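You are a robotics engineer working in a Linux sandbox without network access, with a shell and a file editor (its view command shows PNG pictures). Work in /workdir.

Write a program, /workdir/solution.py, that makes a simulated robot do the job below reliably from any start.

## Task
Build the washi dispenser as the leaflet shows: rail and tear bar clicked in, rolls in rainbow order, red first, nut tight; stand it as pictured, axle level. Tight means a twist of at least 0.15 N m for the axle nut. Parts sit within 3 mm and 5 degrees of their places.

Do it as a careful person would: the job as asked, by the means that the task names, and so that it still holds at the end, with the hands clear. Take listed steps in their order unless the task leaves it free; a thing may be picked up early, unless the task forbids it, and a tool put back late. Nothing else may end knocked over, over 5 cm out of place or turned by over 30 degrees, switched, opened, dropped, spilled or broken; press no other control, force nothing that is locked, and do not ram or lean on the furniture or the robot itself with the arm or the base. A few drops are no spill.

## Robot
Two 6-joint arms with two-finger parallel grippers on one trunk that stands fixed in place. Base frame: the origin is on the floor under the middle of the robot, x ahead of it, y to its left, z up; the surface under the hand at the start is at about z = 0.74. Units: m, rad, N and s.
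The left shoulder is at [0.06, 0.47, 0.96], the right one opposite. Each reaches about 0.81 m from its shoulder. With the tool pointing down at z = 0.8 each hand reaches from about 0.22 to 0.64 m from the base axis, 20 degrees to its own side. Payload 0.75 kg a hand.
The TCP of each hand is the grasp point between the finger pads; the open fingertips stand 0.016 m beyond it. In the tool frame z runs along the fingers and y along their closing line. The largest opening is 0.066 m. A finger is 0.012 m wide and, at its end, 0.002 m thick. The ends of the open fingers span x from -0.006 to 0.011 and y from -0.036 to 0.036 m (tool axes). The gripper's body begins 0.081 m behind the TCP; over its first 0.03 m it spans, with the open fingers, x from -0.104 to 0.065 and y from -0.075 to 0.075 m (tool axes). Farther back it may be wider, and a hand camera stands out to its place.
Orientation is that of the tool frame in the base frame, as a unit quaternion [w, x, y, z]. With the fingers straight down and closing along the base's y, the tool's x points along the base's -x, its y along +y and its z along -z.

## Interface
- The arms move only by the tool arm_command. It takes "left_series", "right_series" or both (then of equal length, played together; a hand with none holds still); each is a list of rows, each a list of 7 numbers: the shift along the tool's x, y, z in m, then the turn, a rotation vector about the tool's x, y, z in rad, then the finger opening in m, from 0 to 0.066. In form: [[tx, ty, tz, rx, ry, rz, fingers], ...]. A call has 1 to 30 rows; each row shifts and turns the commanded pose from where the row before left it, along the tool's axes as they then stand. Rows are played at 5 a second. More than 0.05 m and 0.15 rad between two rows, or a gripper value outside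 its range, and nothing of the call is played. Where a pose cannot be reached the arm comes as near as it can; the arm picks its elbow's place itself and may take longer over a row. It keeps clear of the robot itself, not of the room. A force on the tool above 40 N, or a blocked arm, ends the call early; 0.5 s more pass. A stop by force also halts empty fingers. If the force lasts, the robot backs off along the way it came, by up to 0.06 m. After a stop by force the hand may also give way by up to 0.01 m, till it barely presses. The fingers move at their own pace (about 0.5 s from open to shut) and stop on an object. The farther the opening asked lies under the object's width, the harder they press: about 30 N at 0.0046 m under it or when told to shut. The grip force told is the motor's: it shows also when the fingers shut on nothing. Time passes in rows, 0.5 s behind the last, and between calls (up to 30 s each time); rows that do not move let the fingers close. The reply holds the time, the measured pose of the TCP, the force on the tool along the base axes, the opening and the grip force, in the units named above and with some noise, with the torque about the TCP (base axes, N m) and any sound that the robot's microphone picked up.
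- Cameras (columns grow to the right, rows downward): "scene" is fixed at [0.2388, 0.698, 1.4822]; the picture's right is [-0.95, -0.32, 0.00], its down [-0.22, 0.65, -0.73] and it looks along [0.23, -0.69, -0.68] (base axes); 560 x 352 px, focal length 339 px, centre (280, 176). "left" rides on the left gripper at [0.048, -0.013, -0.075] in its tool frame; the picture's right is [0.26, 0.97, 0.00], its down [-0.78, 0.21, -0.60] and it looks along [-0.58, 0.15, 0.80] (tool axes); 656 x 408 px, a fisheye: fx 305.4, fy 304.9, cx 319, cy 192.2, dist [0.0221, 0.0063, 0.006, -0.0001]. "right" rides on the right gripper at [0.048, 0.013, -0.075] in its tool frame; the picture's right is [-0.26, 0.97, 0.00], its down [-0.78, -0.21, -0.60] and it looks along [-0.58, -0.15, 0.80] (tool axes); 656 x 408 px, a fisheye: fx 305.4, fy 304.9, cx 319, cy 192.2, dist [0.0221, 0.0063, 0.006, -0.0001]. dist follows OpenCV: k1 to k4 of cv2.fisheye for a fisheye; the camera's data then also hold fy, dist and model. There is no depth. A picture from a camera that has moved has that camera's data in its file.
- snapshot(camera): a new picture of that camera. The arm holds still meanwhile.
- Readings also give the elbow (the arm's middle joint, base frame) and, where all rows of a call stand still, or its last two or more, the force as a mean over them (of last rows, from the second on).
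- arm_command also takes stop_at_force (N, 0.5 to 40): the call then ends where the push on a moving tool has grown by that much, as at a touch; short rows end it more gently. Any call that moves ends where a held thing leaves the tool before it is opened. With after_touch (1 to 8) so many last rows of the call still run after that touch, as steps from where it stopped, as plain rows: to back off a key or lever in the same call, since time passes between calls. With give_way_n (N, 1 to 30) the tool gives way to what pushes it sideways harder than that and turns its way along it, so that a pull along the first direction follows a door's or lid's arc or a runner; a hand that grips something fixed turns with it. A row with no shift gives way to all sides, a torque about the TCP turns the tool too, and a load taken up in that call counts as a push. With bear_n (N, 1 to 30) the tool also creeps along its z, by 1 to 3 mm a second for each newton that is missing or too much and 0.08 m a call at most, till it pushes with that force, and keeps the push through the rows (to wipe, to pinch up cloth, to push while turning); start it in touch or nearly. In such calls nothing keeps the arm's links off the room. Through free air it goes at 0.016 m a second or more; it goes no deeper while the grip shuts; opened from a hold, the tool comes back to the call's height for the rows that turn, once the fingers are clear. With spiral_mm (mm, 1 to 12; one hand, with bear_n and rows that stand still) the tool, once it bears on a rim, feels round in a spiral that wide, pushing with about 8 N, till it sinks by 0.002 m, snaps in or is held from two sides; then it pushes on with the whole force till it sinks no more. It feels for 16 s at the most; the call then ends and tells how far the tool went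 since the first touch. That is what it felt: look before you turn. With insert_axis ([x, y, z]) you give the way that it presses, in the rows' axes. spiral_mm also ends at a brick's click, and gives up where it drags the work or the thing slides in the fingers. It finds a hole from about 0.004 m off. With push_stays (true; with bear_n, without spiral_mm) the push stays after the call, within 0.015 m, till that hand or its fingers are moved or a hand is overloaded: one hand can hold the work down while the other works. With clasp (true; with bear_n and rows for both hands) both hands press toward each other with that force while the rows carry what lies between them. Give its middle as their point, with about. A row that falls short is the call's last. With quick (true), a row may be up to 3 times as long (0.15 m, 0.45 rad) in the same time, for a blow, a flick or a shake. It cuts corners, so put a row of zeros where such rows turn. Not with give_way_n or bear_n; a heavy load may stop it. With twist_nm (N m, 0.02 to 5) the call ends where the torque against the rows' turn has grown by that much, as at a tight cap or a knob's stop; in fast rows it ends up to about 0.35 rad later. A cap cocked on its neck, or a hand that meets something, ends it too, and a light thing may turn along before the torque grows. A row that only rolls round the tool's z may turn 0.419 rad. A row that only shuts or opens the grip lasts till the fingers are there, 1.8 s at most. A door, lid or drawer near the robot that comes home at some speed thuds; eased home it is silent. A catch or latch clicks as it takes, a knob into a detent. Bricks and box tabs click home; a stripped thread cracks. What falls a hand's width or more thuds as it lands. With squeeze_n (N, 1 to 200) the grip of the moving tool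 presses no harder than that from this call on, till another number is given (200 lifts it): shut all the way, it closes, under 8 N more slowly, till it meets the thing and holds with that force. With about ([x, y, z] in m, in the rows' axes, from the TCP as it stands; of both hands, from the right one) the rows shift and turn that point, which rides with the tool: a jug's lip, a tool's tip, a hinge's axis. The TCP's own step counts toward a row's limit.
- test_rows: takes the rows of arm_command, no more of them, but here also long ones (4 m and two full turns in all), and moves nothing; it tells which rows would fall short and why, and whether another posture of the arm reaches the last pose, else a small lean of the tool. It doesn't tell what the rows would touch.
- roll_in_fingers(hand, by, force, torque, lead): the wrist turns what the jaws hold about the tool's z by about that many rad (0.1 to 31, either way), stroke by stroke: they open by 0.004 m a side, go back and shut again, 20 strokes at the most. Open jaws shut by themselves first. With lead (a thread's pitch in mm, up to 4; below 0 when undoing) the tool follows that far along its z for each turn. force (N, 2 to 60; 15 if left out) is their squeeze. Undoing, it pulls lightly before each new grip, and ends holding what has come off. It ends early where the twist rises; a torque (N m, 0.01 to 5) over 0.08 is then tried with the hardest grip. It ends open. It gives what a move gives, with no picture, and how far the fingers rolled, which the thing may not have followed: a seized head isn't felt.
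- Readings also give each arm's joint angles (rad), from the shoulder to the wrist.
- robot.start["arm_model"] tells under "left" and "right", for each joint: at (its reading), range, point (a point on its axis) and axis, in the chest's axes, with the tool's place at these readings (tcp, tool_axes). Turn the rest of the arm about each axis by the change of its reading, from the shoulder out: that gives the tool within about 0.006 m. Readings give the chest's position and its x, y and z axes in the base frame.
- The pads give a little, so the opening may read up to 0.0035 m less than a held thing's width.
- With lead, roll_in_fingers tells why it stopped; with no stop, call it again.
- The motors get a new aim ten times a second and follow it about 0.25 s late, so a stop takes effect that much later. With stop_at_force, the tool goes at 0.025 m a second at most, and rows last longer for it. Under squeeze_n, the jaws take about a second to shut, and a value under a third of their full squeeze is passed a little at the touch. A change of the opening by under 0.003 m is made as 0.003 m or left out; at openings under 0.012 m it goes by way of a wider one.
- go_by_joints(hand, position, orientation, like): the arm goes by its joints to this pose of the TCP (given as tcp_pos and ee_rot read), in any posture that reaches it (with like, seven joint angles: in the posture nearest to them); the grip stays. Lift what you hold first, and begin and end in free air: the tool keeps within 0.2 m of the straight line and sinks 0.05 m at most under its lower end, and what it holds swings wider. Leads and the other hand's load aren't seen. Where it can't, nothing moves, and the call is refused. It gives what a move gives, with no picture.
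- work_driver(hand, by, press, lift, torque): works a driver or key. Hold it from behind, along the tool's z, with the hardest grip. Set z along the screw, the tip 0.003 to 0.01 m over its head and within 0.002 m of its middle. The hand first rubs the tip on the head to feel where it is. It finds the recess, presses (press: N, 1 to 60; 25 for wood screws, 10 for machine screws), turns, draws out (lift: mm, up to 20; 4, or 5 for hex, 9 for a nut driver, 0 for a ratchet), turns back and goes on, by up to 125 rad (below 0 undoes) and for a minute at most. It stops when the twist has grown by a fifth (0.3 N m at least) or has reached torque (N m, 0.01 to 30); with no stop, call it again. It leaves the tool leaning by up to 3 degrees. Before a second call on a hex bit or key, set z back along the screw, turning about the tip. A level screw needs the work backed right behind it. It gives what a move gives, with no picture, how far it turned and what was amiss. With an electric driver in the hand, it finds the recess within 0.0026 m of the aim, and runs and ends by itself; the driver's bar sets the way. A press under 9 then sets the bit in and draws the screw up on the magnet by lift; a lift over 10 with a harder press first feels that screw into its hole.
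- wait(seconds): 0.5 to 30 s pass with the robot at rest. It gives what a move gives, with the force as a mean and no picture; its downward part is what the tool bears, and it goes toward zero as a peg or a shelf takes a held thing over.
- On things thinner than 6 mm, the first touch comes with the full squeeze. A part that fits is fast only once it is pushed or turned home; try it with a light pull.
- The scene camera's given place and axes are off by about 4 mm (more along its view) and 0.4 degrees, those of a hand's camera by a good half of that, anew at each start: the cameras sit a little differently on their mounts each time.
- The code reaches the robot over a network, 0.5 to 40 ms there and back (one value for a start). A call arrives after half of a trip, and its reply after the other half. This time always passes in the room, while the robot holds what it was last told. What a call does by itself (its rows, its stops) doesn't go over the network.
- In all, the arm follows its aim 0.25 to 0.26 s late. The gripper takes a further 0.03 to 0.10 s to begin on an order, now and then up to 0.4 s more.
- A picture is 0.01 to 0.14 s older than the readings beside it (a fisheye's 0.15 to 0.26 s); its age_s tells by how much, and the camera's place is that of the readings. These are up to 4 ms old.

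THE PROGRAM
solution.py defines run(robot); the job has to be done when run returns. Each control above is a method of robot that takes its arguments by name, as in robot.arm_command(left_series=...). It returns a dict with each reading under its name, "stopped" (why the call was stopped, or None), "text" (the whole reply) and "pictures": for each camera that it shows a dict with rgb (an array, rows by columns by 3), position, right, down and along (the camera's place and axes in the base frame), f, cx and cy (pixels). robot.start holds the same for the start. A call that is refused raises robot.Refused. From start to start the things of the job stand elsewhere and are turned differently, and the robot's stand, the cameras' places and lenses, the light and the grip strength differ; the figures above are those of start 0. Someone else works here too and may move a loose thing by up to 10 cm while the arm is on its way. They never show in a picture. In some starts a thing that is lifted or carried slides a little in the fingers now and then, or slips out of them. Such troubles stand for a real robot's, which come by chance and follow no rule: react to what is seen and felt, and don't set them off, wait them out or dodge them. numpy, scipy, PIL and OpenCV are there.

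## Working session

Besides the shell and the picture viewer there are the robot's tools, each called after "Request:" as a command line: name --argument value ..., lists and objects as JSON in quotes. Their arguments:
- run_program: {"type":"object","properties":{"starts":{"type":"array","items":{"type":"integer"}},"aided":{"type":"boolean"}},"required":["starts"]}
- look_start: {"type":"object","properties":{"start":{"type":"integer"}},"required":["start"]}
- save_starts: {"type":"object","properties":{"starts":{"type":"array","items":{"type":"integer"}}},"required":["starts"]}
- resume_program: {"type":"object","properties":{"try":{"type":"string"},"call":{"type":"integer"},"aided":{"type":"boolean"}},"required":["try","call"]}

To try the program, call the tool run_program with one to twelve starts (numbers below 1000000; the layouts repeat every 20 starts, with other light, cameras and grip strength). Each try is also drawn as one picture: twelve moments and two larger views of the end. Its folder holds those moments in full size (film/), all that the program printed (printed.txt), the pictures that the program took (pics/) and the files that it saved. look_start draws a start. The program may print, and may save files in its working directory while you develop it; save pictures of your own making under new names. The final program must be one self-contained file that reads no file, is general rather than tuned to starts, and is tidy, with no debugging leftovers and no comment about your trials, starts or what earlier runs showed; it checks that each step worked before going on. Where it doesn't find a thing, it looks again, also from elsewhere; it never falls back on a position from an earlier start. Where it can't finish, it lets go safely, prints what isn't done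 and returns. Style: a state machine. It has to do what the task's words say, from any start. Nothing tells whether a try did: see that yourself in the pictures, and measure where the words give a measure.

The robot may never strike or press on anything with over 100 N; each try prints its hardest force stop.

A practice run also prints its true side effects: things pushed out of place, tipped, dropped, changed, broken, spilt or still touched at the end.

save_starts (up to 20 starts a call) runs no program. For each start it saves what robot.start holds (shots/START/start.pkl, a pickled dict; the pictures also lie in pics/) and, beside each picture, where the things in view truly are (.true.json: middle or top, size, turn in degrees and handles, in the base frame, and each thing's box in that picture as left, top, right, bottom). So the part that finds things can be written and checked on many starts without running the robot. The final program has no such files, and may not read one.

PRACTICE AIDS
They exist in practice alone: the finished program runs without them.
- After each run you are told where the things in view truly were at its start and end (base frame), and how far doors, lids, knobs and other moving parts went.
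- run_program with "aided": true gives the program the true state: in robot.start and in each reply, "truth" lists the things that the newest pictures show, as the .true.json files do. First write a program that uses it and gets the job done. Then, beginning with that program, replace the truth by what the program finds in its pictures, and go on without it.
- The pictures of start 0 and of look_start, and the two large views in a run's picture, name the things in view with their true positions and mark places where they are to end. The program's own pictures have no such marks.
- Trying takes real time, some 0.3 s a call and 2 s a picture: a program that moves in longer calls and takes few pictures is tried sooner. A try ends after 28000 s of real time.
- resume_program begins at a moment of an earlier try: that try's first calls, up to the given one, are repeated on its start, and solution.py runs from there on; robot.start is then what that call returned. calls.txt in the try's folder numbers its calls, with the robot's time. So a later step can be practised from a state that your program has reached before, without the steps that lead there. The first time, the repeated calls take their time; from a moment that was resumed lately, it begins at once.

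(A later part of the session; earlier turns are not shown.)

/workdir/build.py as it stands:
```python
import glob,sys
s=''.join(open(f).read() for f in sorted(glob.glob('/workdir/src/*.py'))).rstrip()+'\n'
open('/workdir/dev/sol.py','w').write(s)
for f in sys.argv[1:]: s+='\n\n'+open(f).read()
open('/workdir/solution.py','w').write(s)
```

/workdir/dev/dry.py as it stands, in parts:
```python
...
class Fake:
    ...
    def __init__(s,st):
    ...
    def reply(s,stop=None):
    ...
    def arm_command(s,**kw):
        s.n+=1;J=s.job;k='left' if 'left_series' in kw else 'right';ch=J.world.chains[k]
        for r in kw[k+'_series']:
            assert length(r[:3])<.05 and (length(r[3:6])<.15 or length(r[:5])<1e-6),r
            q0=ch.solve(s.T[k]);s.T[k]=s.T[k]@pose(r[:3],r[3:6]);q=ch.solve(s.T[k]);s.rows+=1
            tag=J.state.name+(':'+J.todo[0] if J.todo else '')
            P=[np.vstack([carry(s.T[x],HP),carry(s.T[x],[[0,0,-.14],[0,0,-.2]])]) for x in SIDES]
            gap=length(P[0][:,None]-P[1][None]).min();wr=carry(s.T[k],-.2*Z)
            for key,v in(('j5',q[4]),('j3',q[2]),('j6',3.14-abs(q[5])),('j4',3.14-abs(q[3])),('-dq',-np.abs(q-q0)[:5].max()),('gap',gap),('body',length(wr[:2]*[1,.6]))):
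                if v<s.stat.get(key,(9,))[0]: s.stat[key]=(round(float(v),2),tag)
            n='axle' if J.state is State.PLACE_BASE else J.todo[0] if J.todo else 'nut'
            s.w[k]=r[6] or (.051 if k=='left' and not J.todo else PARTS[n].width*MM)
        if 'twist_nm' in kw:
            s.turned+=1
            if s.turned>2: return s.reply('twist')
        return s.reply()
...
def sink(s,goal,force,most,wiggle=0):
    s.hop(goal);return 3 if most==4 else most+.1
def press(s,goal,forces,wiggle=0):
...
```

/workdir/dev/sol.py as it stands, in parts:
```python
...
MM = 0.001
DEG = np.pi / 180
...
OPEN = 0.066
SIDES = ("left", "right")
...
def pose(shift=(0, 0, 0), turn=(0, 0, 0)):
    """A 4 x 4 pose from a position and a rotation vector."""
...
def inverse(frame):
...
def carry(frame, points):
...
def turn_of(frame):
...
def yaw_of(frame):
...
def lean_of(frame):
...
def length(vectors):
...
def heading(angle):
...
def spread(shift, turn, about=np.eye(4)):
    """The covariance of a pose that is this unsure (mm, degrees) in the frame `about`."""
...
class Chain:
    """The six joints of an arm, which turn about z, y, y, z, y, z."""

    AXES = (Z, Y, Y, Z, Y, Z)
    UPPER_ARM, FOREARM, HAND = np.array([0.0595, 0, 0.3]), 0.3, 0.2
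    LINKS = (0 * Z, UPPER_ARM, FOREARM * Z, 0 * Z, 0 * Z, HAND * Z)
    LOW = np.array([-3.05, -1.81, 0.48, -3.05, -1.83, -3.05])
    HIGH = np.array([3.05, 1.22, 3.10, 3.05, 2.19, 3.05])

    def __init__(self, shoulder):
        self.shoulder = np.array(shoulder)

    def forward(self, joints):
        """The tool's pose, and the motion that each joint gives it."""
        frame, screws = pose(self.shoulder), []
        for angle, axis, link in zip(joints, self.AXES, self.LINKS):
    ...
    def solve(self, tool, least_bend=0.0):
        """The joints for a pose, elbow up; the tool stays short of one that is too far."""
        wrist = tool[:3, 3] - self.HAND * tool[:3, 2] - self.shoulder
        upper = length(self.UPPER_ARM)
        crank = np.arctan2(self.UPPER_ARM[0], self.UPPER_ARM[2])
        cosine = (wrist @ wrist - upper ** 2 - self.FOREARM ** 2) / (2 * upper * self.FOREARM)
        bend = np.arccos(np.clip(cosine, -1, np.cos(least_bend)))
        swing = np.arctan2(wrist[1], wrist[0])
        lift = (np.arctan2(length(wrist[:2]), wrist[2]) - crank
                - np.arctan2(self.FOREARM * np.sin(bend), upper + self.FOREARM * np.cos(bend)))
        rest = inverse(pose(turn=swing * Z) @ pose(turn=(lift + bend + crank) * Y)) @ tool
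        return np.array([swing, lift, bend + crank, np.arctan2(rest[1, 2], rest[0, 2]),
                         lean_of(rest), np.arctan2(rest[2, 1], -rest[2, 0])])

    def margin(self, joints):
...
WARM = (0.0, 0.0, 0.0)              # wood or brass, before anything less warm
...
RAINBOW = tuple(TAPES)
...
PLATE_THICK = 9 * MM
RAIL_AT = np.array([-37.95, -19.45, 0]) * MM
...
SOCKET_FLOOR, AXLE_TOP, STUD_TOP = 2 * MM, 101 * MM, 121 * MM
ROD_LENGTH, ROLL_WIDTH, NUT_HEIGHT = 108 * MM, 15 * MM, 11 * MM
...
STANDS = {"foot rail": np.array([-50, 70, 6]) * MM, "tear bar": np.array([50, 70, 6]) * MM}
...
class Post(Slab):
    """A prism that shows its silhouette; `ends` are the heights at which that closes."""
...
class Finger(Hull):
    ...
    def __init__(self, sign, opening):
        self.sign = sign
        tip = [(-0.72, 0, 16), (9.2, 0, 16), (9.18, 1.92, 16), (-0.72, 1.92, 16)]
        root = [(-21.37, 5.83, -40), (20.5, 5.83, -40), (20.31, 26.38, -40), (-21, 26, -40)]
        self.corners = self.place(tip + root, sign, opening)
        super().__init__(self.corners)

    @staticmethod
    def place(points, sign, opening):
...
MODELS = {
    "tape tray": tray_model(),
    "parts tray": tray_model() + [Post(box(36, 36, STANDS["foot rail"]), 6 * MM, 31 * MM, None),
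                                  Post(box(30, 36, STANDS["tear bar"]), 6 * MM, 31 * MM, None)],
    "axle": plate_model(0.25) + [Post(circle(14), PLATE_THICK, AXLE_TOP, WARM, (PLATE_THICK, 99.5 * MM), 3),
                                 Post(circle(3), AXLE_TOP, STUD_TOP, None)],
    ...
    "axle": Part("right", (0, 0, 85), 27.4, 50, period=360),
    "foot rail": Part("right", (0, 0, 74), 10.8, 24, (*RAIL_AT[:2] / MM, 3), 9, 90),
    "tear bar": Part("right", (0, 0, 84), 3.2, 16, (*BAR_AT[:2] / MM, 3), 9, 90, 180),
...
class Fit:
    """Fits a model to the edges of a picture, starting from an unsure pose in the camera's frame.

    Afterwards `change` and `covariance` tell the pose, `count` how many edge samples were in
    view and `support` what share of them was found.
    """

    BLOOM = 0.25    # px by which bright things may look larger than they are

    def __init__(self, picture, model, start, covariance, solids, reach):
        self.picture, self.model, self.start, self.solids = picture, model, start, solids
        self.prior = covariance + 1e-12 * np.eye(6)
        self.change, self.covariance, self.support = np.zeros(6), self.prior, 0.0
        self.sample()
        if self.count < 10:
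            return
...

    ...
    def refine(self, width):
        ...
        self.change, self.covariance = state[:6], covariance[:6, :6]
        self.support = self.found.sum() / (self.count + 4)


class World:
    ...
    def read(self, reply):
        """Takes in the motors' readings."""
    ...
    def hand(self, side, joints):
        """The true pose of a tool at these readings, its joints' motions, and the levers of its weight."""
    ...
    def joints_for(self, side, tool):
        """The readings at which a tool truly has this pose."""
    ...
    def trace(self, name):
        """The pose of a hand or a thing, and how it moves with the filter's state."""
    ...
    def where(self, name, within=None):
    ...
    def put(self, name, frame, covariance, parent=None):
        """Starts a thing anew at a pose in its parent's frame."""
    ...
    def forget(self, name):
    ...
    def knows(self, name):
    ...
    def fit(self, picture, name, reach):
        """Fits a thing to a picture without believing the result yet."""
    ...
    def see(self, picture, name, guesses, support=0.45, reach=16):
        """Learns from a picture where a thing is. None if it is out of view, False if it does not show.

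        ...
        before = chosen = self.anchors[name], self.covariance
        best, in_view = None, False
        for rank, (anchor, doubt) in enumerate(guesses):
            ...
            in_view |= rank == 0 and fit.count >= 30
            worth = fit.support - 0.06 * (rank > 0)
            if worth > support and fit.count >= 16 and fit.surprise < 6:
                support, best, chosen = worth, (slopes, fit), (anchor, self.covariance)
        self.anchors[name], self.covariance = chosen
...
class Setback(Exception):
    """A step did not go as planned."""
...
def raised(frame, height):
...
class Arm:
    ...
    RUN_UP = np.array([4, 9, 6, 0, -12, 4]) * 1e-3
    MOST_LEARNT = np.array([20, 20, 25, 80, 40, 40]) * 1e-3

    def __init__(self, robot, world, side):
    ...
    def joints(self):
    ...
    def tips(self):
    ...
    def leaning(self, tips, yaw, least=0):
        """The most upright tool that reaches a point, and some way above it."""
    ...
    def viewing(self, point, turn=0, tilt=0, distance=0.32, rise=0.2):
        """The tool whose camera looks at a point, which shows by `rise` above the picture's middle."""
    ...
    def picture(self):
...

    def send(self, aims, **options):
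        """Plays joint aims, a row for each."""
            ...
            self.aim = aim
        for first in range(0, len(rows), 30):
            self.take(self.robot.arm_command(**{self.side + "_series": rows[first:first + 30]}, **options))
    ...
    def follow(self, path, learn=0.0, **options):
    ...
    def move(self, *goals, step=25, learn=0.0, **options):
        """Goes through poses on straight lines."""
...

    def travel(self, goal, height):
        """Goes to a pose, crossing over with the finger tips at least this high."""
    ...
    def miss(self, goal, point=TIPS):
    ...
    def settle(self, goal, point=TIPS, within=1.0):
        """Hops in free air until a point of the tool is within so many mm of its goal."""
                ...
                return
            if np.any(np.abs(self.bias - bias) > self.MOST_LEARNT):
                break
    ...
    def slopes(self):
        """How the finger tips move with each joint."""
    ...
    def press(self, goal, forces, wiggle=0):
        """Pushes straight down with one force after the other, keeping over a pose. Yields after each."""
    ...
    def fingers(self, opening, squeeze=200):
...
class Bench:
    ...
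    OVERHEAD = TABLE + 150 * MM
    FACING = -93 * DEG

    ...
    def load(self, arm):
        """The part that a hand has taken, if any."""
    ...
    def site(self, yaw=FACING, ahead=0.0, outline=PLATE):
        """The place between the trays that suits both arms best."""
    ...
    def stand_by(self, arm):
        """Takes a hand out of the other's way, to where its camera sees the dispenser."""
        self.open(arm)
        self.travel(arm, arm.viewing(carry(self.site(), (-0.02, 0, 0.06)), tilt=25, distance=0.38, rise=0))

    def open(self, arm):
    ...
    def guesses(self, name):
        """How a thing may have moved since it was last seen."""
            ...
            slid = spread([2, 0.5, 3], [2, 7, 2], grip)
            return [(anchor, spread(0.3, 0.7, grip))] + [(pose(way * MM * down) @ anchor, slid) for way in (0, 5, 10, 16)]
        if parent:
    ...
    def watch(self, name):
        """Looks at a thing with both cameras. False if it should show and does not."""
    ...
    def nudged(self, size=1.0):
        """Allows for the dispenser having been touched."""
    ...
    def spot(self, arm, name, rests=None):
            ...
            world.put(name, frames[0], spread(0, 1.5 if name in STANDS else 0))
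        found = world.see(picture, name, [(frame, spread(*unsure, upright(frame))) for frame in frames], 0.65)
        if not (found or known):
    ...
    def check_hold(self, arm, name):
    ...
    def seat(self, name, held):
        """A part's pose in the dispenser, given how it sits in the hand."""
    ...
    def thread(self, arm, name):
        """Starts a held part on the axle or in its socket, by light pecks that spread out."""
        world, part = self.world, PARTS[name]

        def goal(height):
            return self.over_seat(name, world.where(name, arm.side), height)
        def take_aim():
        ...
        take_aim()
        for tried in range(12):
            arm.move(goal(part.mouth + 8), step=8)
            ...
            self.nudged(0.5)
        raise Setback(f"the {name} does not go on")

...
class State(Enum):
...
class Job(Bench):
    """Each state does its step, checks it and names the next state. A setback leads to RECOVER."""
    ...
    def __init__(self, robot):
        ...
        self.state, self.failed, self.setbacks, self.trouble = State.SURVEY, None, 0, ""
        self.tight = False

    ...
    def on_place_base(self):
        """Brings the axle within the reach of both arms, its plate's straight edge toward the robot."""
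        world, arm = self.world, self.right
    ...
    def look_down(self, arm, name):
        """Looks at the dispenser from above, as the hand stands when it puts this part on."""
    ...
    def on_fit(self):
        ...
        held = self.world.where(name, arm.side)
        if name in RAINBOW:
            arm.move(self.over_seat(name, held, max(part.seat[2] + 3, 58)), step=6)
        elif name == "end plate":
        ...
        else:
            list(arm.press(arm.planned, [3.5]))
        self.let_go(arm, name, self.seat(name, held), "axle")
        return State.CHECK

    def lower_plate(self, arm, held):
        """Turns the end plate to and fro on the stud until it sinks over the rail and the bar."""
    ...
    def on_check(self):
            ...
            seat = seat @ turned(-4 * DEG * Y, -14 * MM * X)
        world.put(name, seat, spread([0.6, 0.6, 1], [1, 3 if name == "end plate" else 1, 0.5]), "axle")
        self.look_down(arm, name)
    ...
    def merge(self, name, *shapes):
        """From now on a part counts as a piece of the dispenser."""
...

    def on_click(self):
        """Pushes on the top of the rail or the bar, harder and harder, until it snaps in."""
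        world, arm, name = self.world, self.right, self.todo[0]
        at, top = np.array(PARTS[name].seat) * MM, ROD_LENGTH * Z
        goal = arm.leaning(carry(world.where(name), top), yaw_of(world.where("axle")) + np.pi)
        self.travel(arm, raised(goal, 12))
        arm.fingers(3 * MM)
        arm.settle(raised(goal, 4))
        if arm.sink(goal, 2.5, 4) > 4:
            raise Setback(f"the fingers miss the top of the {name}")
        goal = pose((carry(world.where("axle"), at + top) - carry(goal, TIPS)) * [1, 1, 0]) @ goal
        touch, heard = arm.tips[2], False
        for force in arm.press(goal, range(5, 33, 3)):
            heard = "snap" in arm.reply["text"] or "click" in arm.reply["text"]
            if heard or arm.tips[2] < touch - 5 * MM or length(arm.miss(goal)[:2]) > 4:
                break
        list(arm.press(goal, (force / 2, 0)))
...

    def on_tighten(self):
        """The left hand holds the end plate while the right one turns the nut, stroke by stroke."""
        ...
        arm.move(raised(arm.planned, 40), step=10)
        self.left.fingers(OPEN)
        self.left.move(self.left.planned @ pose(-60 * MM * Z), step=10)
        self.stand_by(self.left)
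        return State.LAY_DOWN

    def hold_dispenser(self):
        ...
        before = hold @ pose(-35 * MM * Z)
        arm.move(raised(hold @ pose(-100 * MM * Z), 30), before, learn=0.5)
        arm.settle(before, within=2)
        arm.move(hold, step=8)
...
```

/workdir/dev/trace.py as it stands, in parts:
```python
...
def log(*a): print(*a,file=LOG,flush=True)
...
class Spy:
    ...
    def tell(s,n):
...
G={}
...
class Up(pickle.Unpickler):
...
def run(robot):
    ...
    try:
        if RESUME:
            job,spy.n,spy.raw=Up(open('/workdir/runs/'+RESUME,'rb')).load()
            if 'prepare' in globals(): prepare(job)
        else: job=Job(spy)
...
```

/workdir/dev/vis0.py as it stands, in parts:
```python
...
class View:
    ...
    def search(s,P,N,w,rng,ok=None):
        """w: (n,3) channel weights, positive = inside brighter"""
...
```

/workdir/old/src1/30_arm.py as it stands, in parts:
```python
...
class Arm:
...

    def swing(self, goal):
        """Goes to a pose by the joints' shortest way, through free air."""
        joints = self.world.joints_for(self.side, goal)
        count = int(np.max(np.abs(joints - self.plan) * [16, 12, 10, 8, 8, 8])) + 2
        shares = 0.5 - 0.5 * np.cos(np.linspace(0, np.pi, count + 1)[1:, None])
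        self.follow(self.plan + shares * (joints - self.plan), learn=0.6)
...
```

View /workdir/view/a.png

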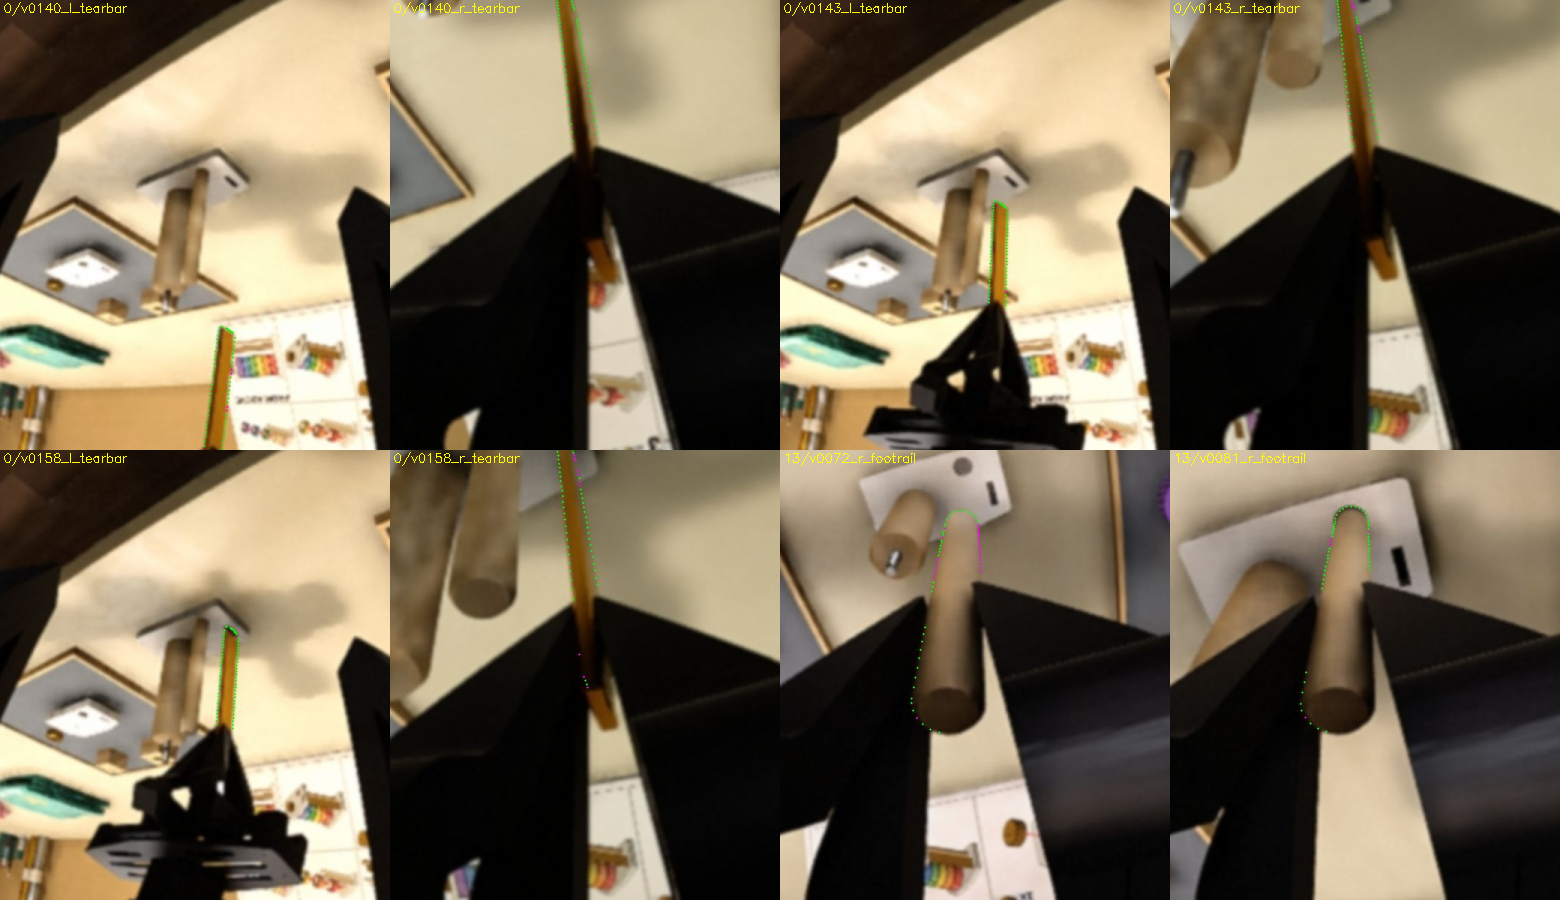

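```bash
cd /workdir && python3 - <<'EOF'
s=open('dev/trace.py').read()
s=s.replace("""        if RESUME:
            job,spy.n,spy.raw=Up(open('/workdir/runs/'+RESUME,'rb')).load()
""","""        if RESUME and robot.start.get('clock',1)>0:
            cks=[Up(open('/workdir/runs/%s_start%s/ck%04d.pkl'%(*c.split(':')[:2],int(c.split(':')[2])),'rb')).load() for c in RESUME.split()]
            st=robot.start
            def far(c):
                w=c[0].world
                if 'left_tcp_pos' in st: return sum(length(w.chains[k].forward(w.joints[k])[0][:3,3]-st[k+'_tcp_pos']) for k in SIDES)
                return sum(length((w.chains[k].forward(w.joints[k])[0]@w.mounts[k])[:3,3]-p['position']) for k,p in st['pictures'].items() if k in SIDES)
            job,spy.n,spy.raw=c=min(cks,key=far);log('resumed',spy.n,far(c))
""")
open('dev/trace.py','w').write(s)
EOF
cat > dev/opt.py <<'EOF'
RESUME='027:13:69 027:13:120 027:5:142 027:16:138 027:5:78'
def on_fit(s):
    name=s.todo[0];arm=s.right;s.thread(arm,name);g=arm.tool;z=arm.tips[2]
    for f in arm.press(g,[3,8,12,15,18,21,24,27]):
        log('press',f,arm.miss(g),arm.reply['right_force'],'%.1f'%(arm.opening/MM))
        if 'snap' in arm.reply['text'] or arm.miss(g)[2]<-8: break
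    list(arm.press(g,[5,0]));s.watch('axle');s.watch(name);log(G['spy'].tell(name))
    return State.DONE
Job.on_fit=on_fit
EOF
python3 build.py dev/trace.py dev/opt.py
```

```text
(no output)
```

Request:
resume_program --try "027_start13" --call 120 --aided true

```text
start 13: the program ran to its end; ended at 233 s after 49 calls; force stops 0; side effects: wd bar is still touched; picture: runs/028_start13/film.png
truly, at the start (base frame, m): dispenser axle middle [0.342, -0.051, 0.8], turned -35.0 degrees; red striped washi roll middle [0.529, 0.199, 0.753], turned -175.0 degrees; orange striped washi roll middle [0.315, 0.161, 0.753], turned 168.0 degrees; yellow striped washi roll middle [0.531, 0.119, 0.753], turned -53.0 degrees; green striped washi roll middle [0.34, 0.265, 0.753], turned 59.0 degrees; blue striped washi roll middle [0.434, 0.316, 0.753], turned -22.0 degrees; purple striped washi roll middle [0.394, 0.152, 0.753], turned 155.0 degrees; end plate middle [0.389, -0.232, 0.762], turned -91.0 degrees; tear bar middle [0.507, -0.32, 0.8], turned -91.0 degrees; foot rail middle [0.51, -0.221, 0.8], turned -91.0 degrees; axle nut middle [0.498, -0.283, 0.751], turned -132.0 degrees; tape tray middle [0.433, 0.223, 0.745], turned -96.0 degrees; dispenser parts tray middle [0.438, -0.269, 0.755], turned -91.0 degrees
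truly, at the end (base frame, m): dispenser axle middle [0.347, -0.018, 0.8], turned -90.0 degrees; red striped washi roll middle [0.529, 0.199, 0.753], turned -175.0 degrees; orange striped washi roll middle [0.315, 0.161, 0.753], turned 168.0 degrees; yellow striped washi roll middle [0.531, 0.119, 0.753], turned -53.0 degrees; green striped washi roll middle [0.34, 0.265, 0.753], turned 59.0 degrees; blue striped washi roll middle [0.434, 0.316, 0.753], turned -22.0 degrees; purple striped washi roll middle [0.394, 0.152, 0.753], turned 155.0 degrees; end plate middle [0.389, -0.232, 0.762], turned -92.0 degrees; tear bar middle [0.354, 0.018, 0.796], turned -89.0 degrees; foot rail middle [0.331, 0.004, 0.796], turned -130.0 degrees; axle nut middle [0.498, -0.283, 0.751], turned -133.0 degrees; tape tray middle [0.433, 0.223, 0.745], turned -96.0 degrees; dispenser parts tray middle [0.438, -0.269, 0.755], turned -92.0 degrees; dispenser leaflet middle [0.729, -0.081, 0.873], turned -89.0 degrees
```

Request:
resume_program --try "027_start5" --call 142 --aided true

```text
start 5: the program ran to its end; ended at 251 s after 28 calls; force stops 0; side effects: wd bar is still touched; picture: runs/029_start5/film.png
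truly, at the start (base frame, m): dispenser axle middle [0.535, -0.079, 0.8], turned 83.0 degrees; red striped washi roll middle [0.582, 0.118, 0.753], turned 9.0 degrees; orange striped washi roll middle [0.495, 0.154, 0.753], turned -92.0 degrees; yellow striped washi roll middle [0.489, 0.069, 0.753], turned 132.0 degrees; green striped washi roll middle [0.418, 0.115, 0.753], turned -179.0 degrees; blue striped washi roll middle [0.565, 0.221, 0.753], turned 69.0 degrees; purple striped washi roll middle [0.358, 0.107, 0.753], turned 101.0 degrees; end plate middle [0.448, -0.258, 0.762], turned -99.0 degrees; tear bar middle [0.553, -0.361, 0.8], turned -99.0 degrees; foot rail middle [0.569, -0.263, 0.8], turned -99.0 degrees; axle nut middle [0.519, -0.32, 0.751], turned 7.0 degrees; tape tray middle [0.468, 0.149, 0.745], turned -86.0 degrees; dispenser parts tray middle [0.492, -0.302, 0.755], turned -99.0 degrees
truly, at the end (base frame, m): dispenser axle middle [0.403, -0.073, 0.8], turned -93.0 degrees; red striped washi roll middle [0.582, 0.118, 0.753], turned 9.0 degrees; orange striped washi roll middle [0.495, 0.154, 0.753], turned -92.0 degrees; yellow striped washi roll middle [0.489, 0.069, 0.753], turned 132.0 degrees; green striped washi roll middle [0.418, 0.115, 0.753], turned -179.0 degrees; blue striped washi roll middle [0.565, 0.221, 0.753], turned 69.0 degrees; purple striped washi roll middle [0.358, 0.107, 0.753], turned 101.0 degrees; end plate middle [0.448, -0.258, 0.762], turned -99.0 degrees; tear bar middle [0.408, -0.039, 0.803], turned -91.0 degrees; foot rail middle [0.388, -0.05, 0.796], turned -127.0 degrees; axle nut middle [0.519, -0.32, 0.751], turned 7.0 degrees; tape tray middle [0.468, 0.149, 0.745], turned -86.0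 degrees; dispenser parts tray middle [0.492, -0.301, 0.755], turned -99.0 degrees; dispenser leaflet middle [0.786, -0.07, 0.873], turned -85.0 degrees
```

Request:
resume_program --try "027_start5" --call 78 --aided true

```text
start 5: the program ran to its end; ended at 163 s after 31 calls; force stops 0; side effects: wd rail is still touched; picture: runs/030_start5/film.png
truly, at the start (base frame, m): dispenser axle middle [0.535, -0.079, 0.8], turned 83.0 degrees; red striped washi roll middle [0.582, 0.118, 0.753], turned 9.0 degrees; orange striped washi roll middle [0.495, 0.154, 0.753], turned -92.0 degrees; yellow striped washi roll middle [0.489, 0.069, 0.753], turned 132.0 degrees; green striped washi roll middle [0.418, 0.115, 0.753], turned -179.0 degrees; blue striped washi roll middle [0.565, 0.221, 0.753], turned 69.0 degrees; purple striped washi roll middle [0.358, 0.107, 0.753], turned 101.0 degrees; end plate middle [0.448, -0.258, 0.762], turned -99.0 degrees; tear bar middle [0.553, -0.361, 0.8], turned -99.0 degrees; foot rail middle [0.569, -0.263, 0.8], turned -99.0 degrees; axle nut middle [0.519, -0.32, 0.751], turned 7.0 degrees; tape tray middle [0.468, 0.149, 0.745], turned -86.0 degrees; dispenser parts tray middle [0.492, -0.302, 0.755], turned -99.0 degrees
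truly, at the end (base frame, m): dispenser axle middle [0.403, -0.073, 0.8], turned -92.0 degrees; red striped washi roll middle [0.582, 0.118, 0.753], turned 9.0 degrees; orange striped washi roll middle [0.495, 0.154, 0.753], turned -92.0 degrees; yellow striped washi roll middle [0.489, 0.069, 0.753], turned 132.0 degrees; green striped washi roll middle [0.418, 0.115, 0.753], turned -179.0 degrees; blue striped washi roll middle [0.565, 0.221, 0.753], turned 69.0 degrees; purple striped washi roll middle [0.358, 0.107, 0.753], turned 101.0 degrees; end plate middle [0.448, -0.258, 0.762], turned -99.0 degrees; tear bar middle [0.553, -0.361, 0.8], turned -99.0 degrees; foot rail middle [0.388, -0.05, 0.796], turned -128.0 degrees; axle nut middle [0.519, -0.32, 0.751], turned 7.0 degrees; tape tray middle [0.468, 0.149, 0.745], turned -86.0 degrees; dispenser parts tray middle [0.492, -0.302, 0.755], turned -99.0 degrees; dispenser leaflet middle [0.786, -0.07, 0.873], turned -85.0 degrees
```

```bash
cd /workdir && for d in runs/028* runs/029* runs/030*; do echo $d; grep -v "  see\|final" $d/log.txt | cut -c1-170; done
```

```text
runs/028_start13
resumed 120 0.0003414213562375332
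STATE #120 FIT ['tear bar'] clock 177 real 0 cpu 0
  settle 130 r [ 1.4 -3.3 -1. ] -> [ 0.5 -0.5 -1.1] 3
  sink 135 r [-0.9  0.2 -0.6] 3 [-3.9, -6.9, 4.6]
  settle 139 r [-1.1  0.9  3.8] -> [ 1.  -0.5 -0.5] 2
  sink 144 r [-0.7 -1.2 -2. ] 3 [-1.9, -5.9, 5.9]
  settle 149 r [0.8 3.4 7.4] -> [ 0.1 -0.4  0.9] 3
  sink 154 r [-1.6 -0.3 -2.2] 3 [-3.5, -5.5, 5.8]
  settle 157 r [-0.6  0.3  4.7] -> [-0.5  0.4 -0.6] 1
  sink 162 r [-1.  -0.1 -7.9] 3 [1.5, 1.2, 1.4]
press 3 [-0.3 -0.4 -1.1] [-5.1, -9.3, 5.2] 3.1
press 8 [-0.3  0.1 -1.2] [-0.5, -3.9, 11.4] 3.1
   #165 TEXT ['heard: snap'] None
press 12 [-0.3  0.7 -2.3] [2.8, 2.4, 14.9] 3.1
[0.354, 0.018] yaw -89.0 tilt 1 z [0.742, 0.85]
END #169 ['tear bar', 'red', 'orange', 'yellow', 'green', 'blue', 'purple', 'end plate', 'nut'] setbacks 0 clock 233 real 83
runs/029_start5
resumed 142 0.00047320508075705765
STATE #142 FIT ['tear bar'] clock 218 real 0 cpu 1
  settle 155 r [ 2.1 -2.2 -0.6] -> [ 0.8 -0.1  2. ] 6
  sink 159 r [-1.5 -2.1 -6.1] 2 [-0.3, -1.8, 0.1]
press 3 [-0.8 -0.6 -3.7] [2.9, 2.5, 6.0] 3.2
press 8 [-0.7  0.7 -3.8] [-2.3, -4.2, 12.5] 3.2
press 12 [-0.6  2.  -3.8] [3.0, 3.5, 18.0] 3.2
press 15 [-0.9  1.1 -3.6] [3.5, 4.9, 19.7] 3.2
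press 18 [-0.8  0.5 -3.9] [3.4, 2.6, 21.9] 3.2
press 21 [-0.7  0.6 -4.6] [3.7, 3.7, 24.3] 3.2
press 24 [-1.6 -0.9 -8.7] [0.6, -0.2, 21.9] 3.2
[0.408, -0.039] yaw -91.0 tilt 2 z [0.749, 0.857]
END #170 ['tear bar', 'red', 'orange', 'yellow', 'green', 'blue', 'purple', 'end plate', 'nut'] setbacks 0 clock 251 real 44
runs/030_start5
resumed 78 0.0006359173603118795
STATE #78 FIT ['foot rail'] clock 129 real 0 cpu 1
  settle 88 r [ 1.5 -1.5  5.7] -> [-0.8 -0.1 -1. ] 3
  sink 93 r [ 0.1 -0.6 -2.2] 3 [-4.9, -8.2, 6.5]
  settle 96 r [1.1 2.7 6.8] -> [-0.1 -0.3  0.5] 1
  sink 100 r [-1.2 -1.4 -5.8] 2 [-2.5, -3.5, 1.1]
press 3 [-0.4 -0.6 -0.8] [-1.4, -2.9, 6.3] 10.7
press 8 [-0.5 -0.5 -0.9] [-1.9, -3.4, 11.1] 10.7
press 12 [-0.4 -0.4 -1.7] [0.1, -0.6, 13.5] 10.7
press 15 [-1.9  0.  -4.5] [1.5, 1.4, 15.5] 10.7
   #105 TEXT ['heard: snap'] None
press 18 [ -3.8  -1.2 -14.1] [-2.0, -2.9, 13.0] 11.0
[0.388, -0.05] yaw -128.0 tilt 0 z [0.742, 0.85]
END #109 ['foot rail', 'tear bar', 'red', 'orange', 'yellow', 'green', 'blue', 'purple', 'end plate', 'nut'] setbacks 0 clock 163 real 55
```

```bash
cd /workdir && cat > dev/ed.py <<'EOF'
import glob
def sub(a,b):
    hit=[f for f in sorted(glob.glob('/workdir/src/*.py')) if a in open(f).read()]
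    assert len(hit)==1 and open(hit[0]).read().count(a)==1,(hit,a)
    s=open(hit[0]).read();open(hit[0],'w').write(s.replace(a,b))
def span(a,b,new):
    """replace from the start of a up to (not including) b"""
    hit=[f for f in sorted(glob.glob('/workdir/src/*.py')) if a in open(f).read()]
    assert len(hit)==1 and open(hit[0]).read().count(a)==1,(hit,a)
    s=open(hit[0]).read();i=s.index(a);j=s.index(b,i) if b else len(s.rstrip())+1
    open(hit[0],'w').write(s[:i]+new+s[j:])
EOF
cd dev && python3 - <<'EOF'
from ed import *
sub("""        return np.array([swing, lift, bend + crank, np.arctan2(rest[1, 2], rest[0, 2]),
                         lean_of(rest), np.arctan2(rest[2, 1], -rest[2, 0])])
""","""        way = np.copysign(1, rest[0, 2])
        return np.array([swing, lift, bend + crank, np.arctan2(way * rest[1, 2], way * rest[0, 2]),
                         way * lean_of(rest), np.arctan2(way * rest[2, 1], -way * rest[2, 0])])
""")
sub("""0.48, -3.05, -1.83, -3.05])""","""0.48, -1.3, -1.83, -3.05])""")
sub("""3.10, 3.05, 2.19, 3.05])""","""3.10, 1.3, 2.19, 3.05])""")
sub("""        super().__init__(self.corners)
""","""        super().__init__(self.corners)
        self.planes[self.planes[:, 1] * sign < -0.9, 3] += 1.5 * MM
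""")
sub("""    view and `support` what share of them was found.
""","""    view, `support` what share of them was found, and `ends` the same of those that tell its z.
""")
sub("self.change, self.covariance, self.support = np.zeros(6), self.prior, 0.0","self.change, self.covariance, self.support, self.ends = np.zeros(6), self.prior, 0.0, 0.0")
sub("""        self.support = self.found.sum() / (self.count + 4)
""","""        ends = np.abs(self.slopes[:, 2]) > 0.1 * length(self.slopes[:, :3])
        self.support, self.ends = self.found.sum() / (self.count + 4), self.found[ends].sum() / (ends.sum() + 3)
""")
sub("best, in_view = None, False","best, most, in_view = None, 0.0, False")
sub("""            worth = fit.support - 0.06 * (rank > 0)
            if worth > support and fit.count >= 16 and fit.surprise < 6:
                support, best, chosen""","""            worth = fit.support + 0.4 * fit.ends - 0.14 * (rank > 0)
            if worth > most and fit.support > support and fit.count >= 16 and fit.surprise < 6:
                most, best, chosen""")
sub("for frame in frames], 0.65)","for frame in frames], 0.7)")
sub("""    MOST_LEARNT = np.array([20, 20, 25, 80, 40, 40]) * 1e-3
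""","")
sub("if np.any(np.abs(self.bias - bias) > self.MOST_LEARNT):","if length(self.slopes() @ (self.bias - bias)) > 16 * MM:")
sub("""    def travel(self, goal, height):""","""    def swing(self, goal):
        \"\"\"Goes to a pose joint by joint, which also works through a straight wrist.\"\"\"
        self.follow([self.world.joints_for(self.side, goal)], learn=0.5)

    def travel(self, goal, height):""")
sub("FACING = -93 * DEG","FACING = -58 * DEG")
sub("for way in (0, 5, 10, 16)]","for way in (0, 5, 10, 16, -6)]")
span("        for tried in range(12):","        raise Setback(f\"the {name} does not go on\")",'''        rod, level = name in STANDS, -np.inf
        for tried in range(-rod, 12):
            aside = 0.5 * np.sqrt(max(0, tried - 3)) * heading(2.4 * tried)
            aside = pose(MM * (aside if tried >= 0 else 8 * world.where("axle")[:3, 1]))
            arm.move(aside @ goal(part.mouth + 8), step=8)
            arm.settle(aside @ goal(part.mouth + 3.5), world.where(name, arm.side)[:3, 3], within=1.4)
            take_aim()
            sunk = arm.sink(aside @ goal(part.mouth), 2.5, 25 if rod else 5)
            self.check_hold(arm, name)
            if (arm.tips[2] < level - 3.5 * MM) if rod else sunk > 3:
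                return
            if rod:
                level = max(level, arm.tips[2])
                world.anchors[name] = world.anchors[name] @ pose((sunk - 0.5) * MM * Z)
            arm.move(raised(arm.planned, 6), step=3)
            self.nudged(0.5)
''')
sub('''"""Starts a held part on the axle or in its socket, by light pecks that spread out."""''','''"""Starts a held part on the axle or in its socket, by light pecks that spread out.

        A rod first touches the plate beside its socket, which gives the level that it must sink below.
        """''')
sub("""        else:
            list(arm.press(arm.planned, [3.5]))
""","""        elif name in STANDS:
            self.clicked = self.push_home(arm, arm.tool, (3, 8, 12, 15, 18))
        else:
            list(arm.press(arm.planned, [3.5]))
""")
sub("""    def lower_plate(self""",'''    def push_home(self, arm, goal, forces):
        """Pushes a rod down harder and harder. True if it snaps in or bears it all, False if the fingers slide."""
        heights = []
        for force in arm.press(goal, forces):
            heights.append(arm.miss(goal)[2])
            heard = "snap" in arm.reply["text"] or "click" in arm.reply["text"]
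            slid = heights[-1] < heights[0] - 4.5 or length(arm.miss(goal)[:2]) > 5
            if heard or slid:
                break
        list(arm.press(goal, (force / 2, 0)))
        return heard or not slid

    def lower_plate(self''')
sub("self.tight = False","self.clicked = self.tight = False")
span("        world.put(name, seat, spread([0.6","        if name in RAINBOW:\n            self.merge",'''        loose = name in STANDS and not self.clicked
        world.put(name, seat, spread([0.6, 0.6, 1], [1, 3 if loose or name == "end plate" else 1, 0.5]), "axle")
        self.look_down(arm, name)
        if True not in [world.see(hand.picture(), name, self.guesses(name), 0.55) for hand in self.arms]:
            world.forget(name)
        if not world.knows(name) or abs(world.where(name, "axle")[2, 3] - seat[2, 3]) > 4 * MM:
            self.state = State.FETCH
            raise Setback(f"the {name} is not in its place")
        if loose:
            return State.CLICK
        if name in STANDS:
            self.merge(name, Post(MODELS[name][0].corners[:, :2] + seat[:2, 3], PLATE_THICK, AXLE_TOP, WARM))
''')
span("    def on_click(self):","    def on_tighten",'''    def on_click(self):
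        """Pushes with the finger tips on the top of a rod that the grip could not click in."""
        world, arm, name = self.world, self.right, self.todo[0]
        goal = arm.leaning(carry(world.where(name), ROD_LENGTH * Z), yaw_of(world.where("axle")) + np.pi)
        self.state = State.CHECK
        self.travel(arm, raised(goal, 14))
        arm.fingers(3 * MM)
        arm.settle(raised(goal, 6))
        if arm.sink(goal, 2.5, 4) > 4:
            raise Setback(f"the fingers miss the top of the {name}")
        self.clicked = self.push_home(arm, goal, range(5, 27, 3))
        if not self.clicked:
            raise Setback(f"the {name} does not click in")
        return State.CHECK

''')
sub("""        arm.move(raised(hold @ pose(-100 * MM * Z), 30), before, learn=0.5)
""","""        self.stand_by(self.right)
        arm.swing(raised(hold @ pose(-60 * MM * Z), 90))
        arm.move(hold @ pose(-60 * MM * Z), before, learn=0.5)
""")
sub("""        self.left.move(self.left.planned @ pose(-60 * MM * Z), step=10)
        self.stand_by(self.left)
""","""        self.stand_by(self.left)
""")
sub("""        self.open(arm)
        self.travel(arm, arm.viewing(carry(self.site(), (-0.02, 0, 0.06)), tilt=25, distance=0.38, rise=0))
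""","""        goal = arm.viewing(carry(self.site(), (-0.02, 0, 0.06)), tilt=25, distance=0.38, rise=0)
        if arm.plan[4] < 0:
            arm.fingers(OPEN)
            back = arm.planned @ pose(-60 * MM * Z)
            arm.move(back, raised(back, 90), step=12)
            arm.swing(goal)
        self.open(arm)
        self.travel(arm, goal)
""")
sub("""        self.left.fingers(OPEN)
""","")
sub("""(0, 0, 74), 10.8, 24, (*RAIL_AT[:2] / MM, 3), 9, 90)""","""(0, 0, 76), 10.8, 24, (*RAIL_AT[:2] / MM, 3), 9, 70)""")
sub("""Brings the axle within the reach of both arms, its plate's straight edge toward the robot.""","""Brings the axle within the reach of both arms, its plate's sockets toward the left one.""")
EOF
cd /workdir && python3 build.py && cd dev && sed -i 's/s.hop(goal);return 3 if most==4 else most+.1/s.k=getattr(s,"k",0)+(most>20);d=6*(most>20 and s.k%2==0);s.hop(raised(goal,-d));return 3 if most==4 else .5 if most>20 else most+.1/' dry.py && sed -i "s/('j5',q\[4\])/('j5',q[4]),('low',min(P[SIDES.index(k)][:-4,2])-.74)/" dry.py && (OMP_NUM_THREADS=1 python3 dry.py 0 2 5 6 > /tmp/d1.txt 2>&1 & OMP_NUM_THREADS=1 python3 dry.py 11 13 16 19 > /tmp/d2.txt 2>&1; wait; cat /tmp/d1.txt /tmp/d2.txt)
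```

```text
0 [ 0.41 -0.03] 285 2273 15s ax8 fo0 te12 re12 or12 ye12 gr12 bl12 pu12 en0 nu0 j5 -1.26 TIGHTEN low 0.05 TIGHTEN j3 0.44 FETCH:end j6 1.21 INSPECT j4 2.11 INSPECT -dq -0.48 FETCH:end gap 0.02 TIGHTEN body 0.22 INSPECT
Traceback (most recent call last):
  File "/workdir/dev/dry.py", line 46, in <module>
    J.step()
    ~~~~~~^^
  File "/workdir/dev/sol.py", line 1247, in step
    self.state = getattr(self, "on_" + self.state.name.lower())()
                 ~~~~~~~~~~~~~~~~~~~~~~~~~~~~~~~~~~~~~~~~~~~~~~^^
  File "/workdir/dev/sol.py", line 1413, in on_tighten
    self.hold_dispenser()
    ~~~~~~~~~~~~~~~~~~~^^
  File "/workdir/dev/sol.py", line 1449, in hold_dispenser
    arm.swing(raised(hold @ pose(-60 * MM * Z), 90))
    ~~~~~~~~~^^^^^^^^^^^^^^^^^^^^^^^^^^^^^^^^^^^^^^^
  File "/workdir/dev/sol.py", line 865, in swing
    self.follow([self.world.joints_for(self.side, goal)], learn=0.5)
    ~~~~~~~~~~~^^^^^^^^^^^^^^^^^^^^^^^^^^^^^^^^^^^^^^^^^^^^^^^^^^^^^
  File "/workdir/dev/sol.py", line 844, in follow
    self.send([self.lead(joints) for joints in (*path, path[-1])], **options)
    ~~~~~~~~~^^^^^^^^^^^^^^^^^^^^^^^^^^^^^^^^^^^^^^^^^^^^^^^^^^^^^^^^^^^^^^^^
  File "/workdir/dev/sol.py", line 832, in send
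    self.take(self.robot.arm_command(**{self.side + "_series": rows[first:first + 30]}, **options))
              ~~~~~~~~~~~~~~~~~~~~~~^^^^^^^^^^^^^^^^^^^^^^^^^^^^^^^^^^^^^^^^^^^^^^^^^^^^^^^^^^^^^^
  File "/workdir/dev/dry.py", line 15, in arm_command
    assert length(r[:3])<.05 and (length(r[3:6])<.15 or length(r[:5])<1e-6),r
           ^^^^^^^^^^^^^^^^^^^^^^^^^^^^^^^^^^^^^^^^^^^^^^^^^^^^^^^^^^^^^^^^
AssertionError: [-0.006898617384690997, 0.018164215095487768, 0.0020810498605638994, -0.07721272615968547, -0.1314164717782992, 0.03724640981688499, 0.066]
11 [ 0.401 -0.03 ] 284 2260 15s ax24 fo0 te8 re28 or8 ye8 gr8 bl8 pu8 en0 nu0 j5 -1.28 TIGHTEN low 0.05 TIGHTEN j3 0.44 FIT:foot  j6 0.93 FETCH:red j4 2.11 INSPECT -dq -0.45 FETCH:end gap 0.02 TIGHTEN body 0.21 INSPECT
Traceback (most recent call last):
  File "/workdir/dev/dry.py", line 46, in <module>
    J.step()
    ~~~~~~^^
  File "/workdir/dev/sol.py", line 1247, in step
    self.state = getattr(self, "on_" + self.state.name.lower())()
                 ~~~~~~~~~~~~~~~~~~~~~~~~~~~~~~~~~~~~~~~~~~~~~~^^
  File "/workdir/dev/sol.py", line 1413, in on_tighten
    self.hold_dispenser()
    ~~~~~~~~~~~~~~~~~~~^^
  File "/workdir/dev/sol.py", line 1449, in hold_dispenser
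    arm.swing(raised(hold @ pose(-60 * MM * Z), 90))
    ~~~~~~~~~^^^^^^^^^^^^^^^^^^^^^^^^^^^^^^^^^^^^^^^
  File "/workdir/dev/sol.py", line 865, in swing
    self.follow([self.world.joints_for(self.side, goal)], learn=0.5)
    ~~~~~~~~~~~^^^^^^^^^^^^^^^^^^^^^^^^^^^^^^^^^^^^^^^^^^^^^^^^^^^^^
  File "/workdir/dev/sol.py", line 844, in follow
    self.send([self.lead(joints) for joints in (*path, path[-1])], **options)
    ~~~~~~~~~^^^^^^^^^^^^^^^^^^^^^^^^^^^^^^^^^^^^^^^^^^^^^^^^^^^^^^^^^^^^^^^^
  File "/workdir/dev/sol.py", line 832, in send
    self.take(self.robot.arm_command(**{self.side + "_series": rows[first:first + 30]}, **options))
              ~~~~~~~~~~~~~~~~~~~~~~^^^^^^^^^^^^^^^^^^^^^^^^^^^^^^^^^^^^^^^^^^^^^^^^^^^^^^^^^^^^^^
  File "/workdir/dev/dry.py", line 15, in arm_command
    assert length(r[:3])<.05 and (length(r[3:6])<.15 or length(r[:5])<1e-6),r
           ^^^^^^^^^^^^^^^^^^^^^^^^^^^^^^^^^^^^^^^^^^^^^^^^^^^^^^^^^^^^^^^^
AssertionError: [-0.007039252377848526, 0.01794493866556751, 0.0021291112663792827, -0.07497052920503974, -0.13149456033555995, 0.03618283287319545, 0.066]
```

```bash
cd /workdir/dev && python3 - <<'EOF'
from ed import *
span("    def send(self, aims","        for first in range(0, len(rows), 30)",'''    def rows(self, before, after):
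        """The rows that lead from one joint aim to another."""
        step = inverse(self.chain.forward(before)[0]) @ self.chain.forward(after)[0]
        if length(step[:3, 3]) < 0.045 and length(turn_of(step)) < 0.145 and length(after - before) < 0.5:
            return [[*map(float, step[:3, 3]), *map(float, turn_of(step)), float(self.grip)]]
        return self.rows(before, (before + after) / 2) + self.rows((before + after) / 2, after)

    def send(self, aims, **options):
        """Plays joint aims, a row or more for each."""
        rows = [row for ends in zip((self.aim, *aims), aims) for row in self.rows(*ends)]
        self.aim = aims[-1]
''')
EOF
cd /workdir && python3 build.py && cd dev && (OMP_NUM_THREADS=1 python3 dry.py 2 5 6 > /tmp/d1.txt 2>&1 & OMP_NUM_THREADS=1 python3 dry.py 13 16 19 > /tmp/d2.txt 2>&1; wait; cat /tmp/d1.txt /tmp/d2.txt | tail -20); cd /workdir; echo "MOST=2" > dev/opt.py; python3 build.py dev/trace.py dev/opt.py
cat > dev/sum.py <<'EOF'
import sys,glob,re
for d in sorted(glob.glob('/workdir/runs/%s*'%sys.argv[1]),key=lambda d:int(d.split('start')[1])):
    L=open(d+'/log.txt').read().split('\n');st=''
    print('==',d.split('/')[-1],'pecks',end=' ')
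    k={};
    for l in L:
        if l.startswith('STATE'): st=' '.join(l.split()[2:4])[:9]
        if l.startswith('  sink') and st.startswith('FIT'): k[st[6:8]]=k.get(st[6:8],0)+1
    print(*['%s%d'%i for i in k.items()],'clicks',sum(' CLICK ' in l for l in L),'snaps',sum('heard: snap' in l for l in L),'turns',sum(l.startswith('  turn') for l in L))
    for i,l in enumerate(L):
        if l.startswith('STATE'): st=' '.join(l.split('clock')[0].split()[2:])
        if re.search('SETBACK|TEXT|REFUSED|END',l) and "['heard: snap']" not in l: print('  ',st if 'END' not in l else '',re.sub(r"\['(\w+ ?\w*)', .*\] set",r"\1.. set",l.strip())[:200])
        if 'TRUTH' in l and not st.startswith(('LAY','INSP')) and not(st.startswith('PLACE') and 'axle' in l and any('shut' in x for x in L[i-8:i])): print('  ',st,l.strip()[:130])
        if l.startswith('Traceback'): print('\n'.join(L[-7:]))
EOF
```

```text
2 [ 0.344 -0.03 ] 284 2234 9s ax32 fo0 te0 re0 or0 ye0 gr0 bl0 pu0 en0 nu0 j5 -1.35 TIGHTEN low 0.05 TIGHTEN j3 0.44 PLACE_BAS j6 1.09 INSPECT j4 2.13 INSPECT -dq -0.33 FIT:blue gap 0.02 TIGHTEN body 0.15 INSPECT
5 [ 0.402 -0.07 ] 285 2258 13s ax12 fo0 te0 re20 or16 ye16 gr20 bl16 pu20 en0 nu0 j5 -1.18 TIGHTEN low 0.05 TIGHTEN j3 0.44 FETCH:end j6 0.44 PLACE_BAS j4 2.02 INSPECT -dq -0.39 FETCH:gre gap 0.02 TIGHTEN body 0.21 SURVEY:fo
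6 [ 0.33 -0.03] 284 2247 10s ax16 fo0 te0 re0 or0 ye0 gr0 bl0 pu0 en0 nu8 j5 -1.37 TIGHTEN low 0.05 TIGHTEN j3 0.52 PLACE_BAS j6 1.07 INSPECT j4 2.14 INSPECT -dq -0.31 PLACE_BAS gap 0.02 TIGHTEN body 0.14 INSPECT
13 [ 0.348 -0.03 ] 284 2195 9s ax0 fo0 te0 re0 or0 ye0 gr0 bl0 pu0 en0 nu0 j5 -1.35 TIGHTEN low 0.05 TIGHTEN j3 0.44 FIT:yello j6 1.09 INSPECT j4 2.12 INSPECT -dq -0.36 FIT:green gap 0.02 TIGHTEN body 0.16 INSPECT
16 [ 0.33 -0.03] 286 2302 9s ax0 fo0 te0 re0 or0 ye0 gr0 bl0 pu0 en0 nu0 j5 -1.37 TIGHTEN low 0.05 TIGHTEN j3 0.53 PLACE_BAS j6 0.19 PLACE_BAS j4 2.14 INSPECT -dq -0.32 PLACE_BAS gap 0.02 TIGHTEN body 0.14 INSPECT
19 [ 0.356 -0.03 ] 284 2257 11s ax4 fo0 te0 re4 or4 ye32 gr4 bl4 pu4 en0 nu0 j5 -1.34 TIGHTEN low 0.05 TIGHTEN j3 0.44 FIT:tear  j6 1.1 INSPECT j4 2.12 INSPECT -dq -0.3 FETCH:end gap 0.02 TIGHTEN body 0.17 INSPECT
```

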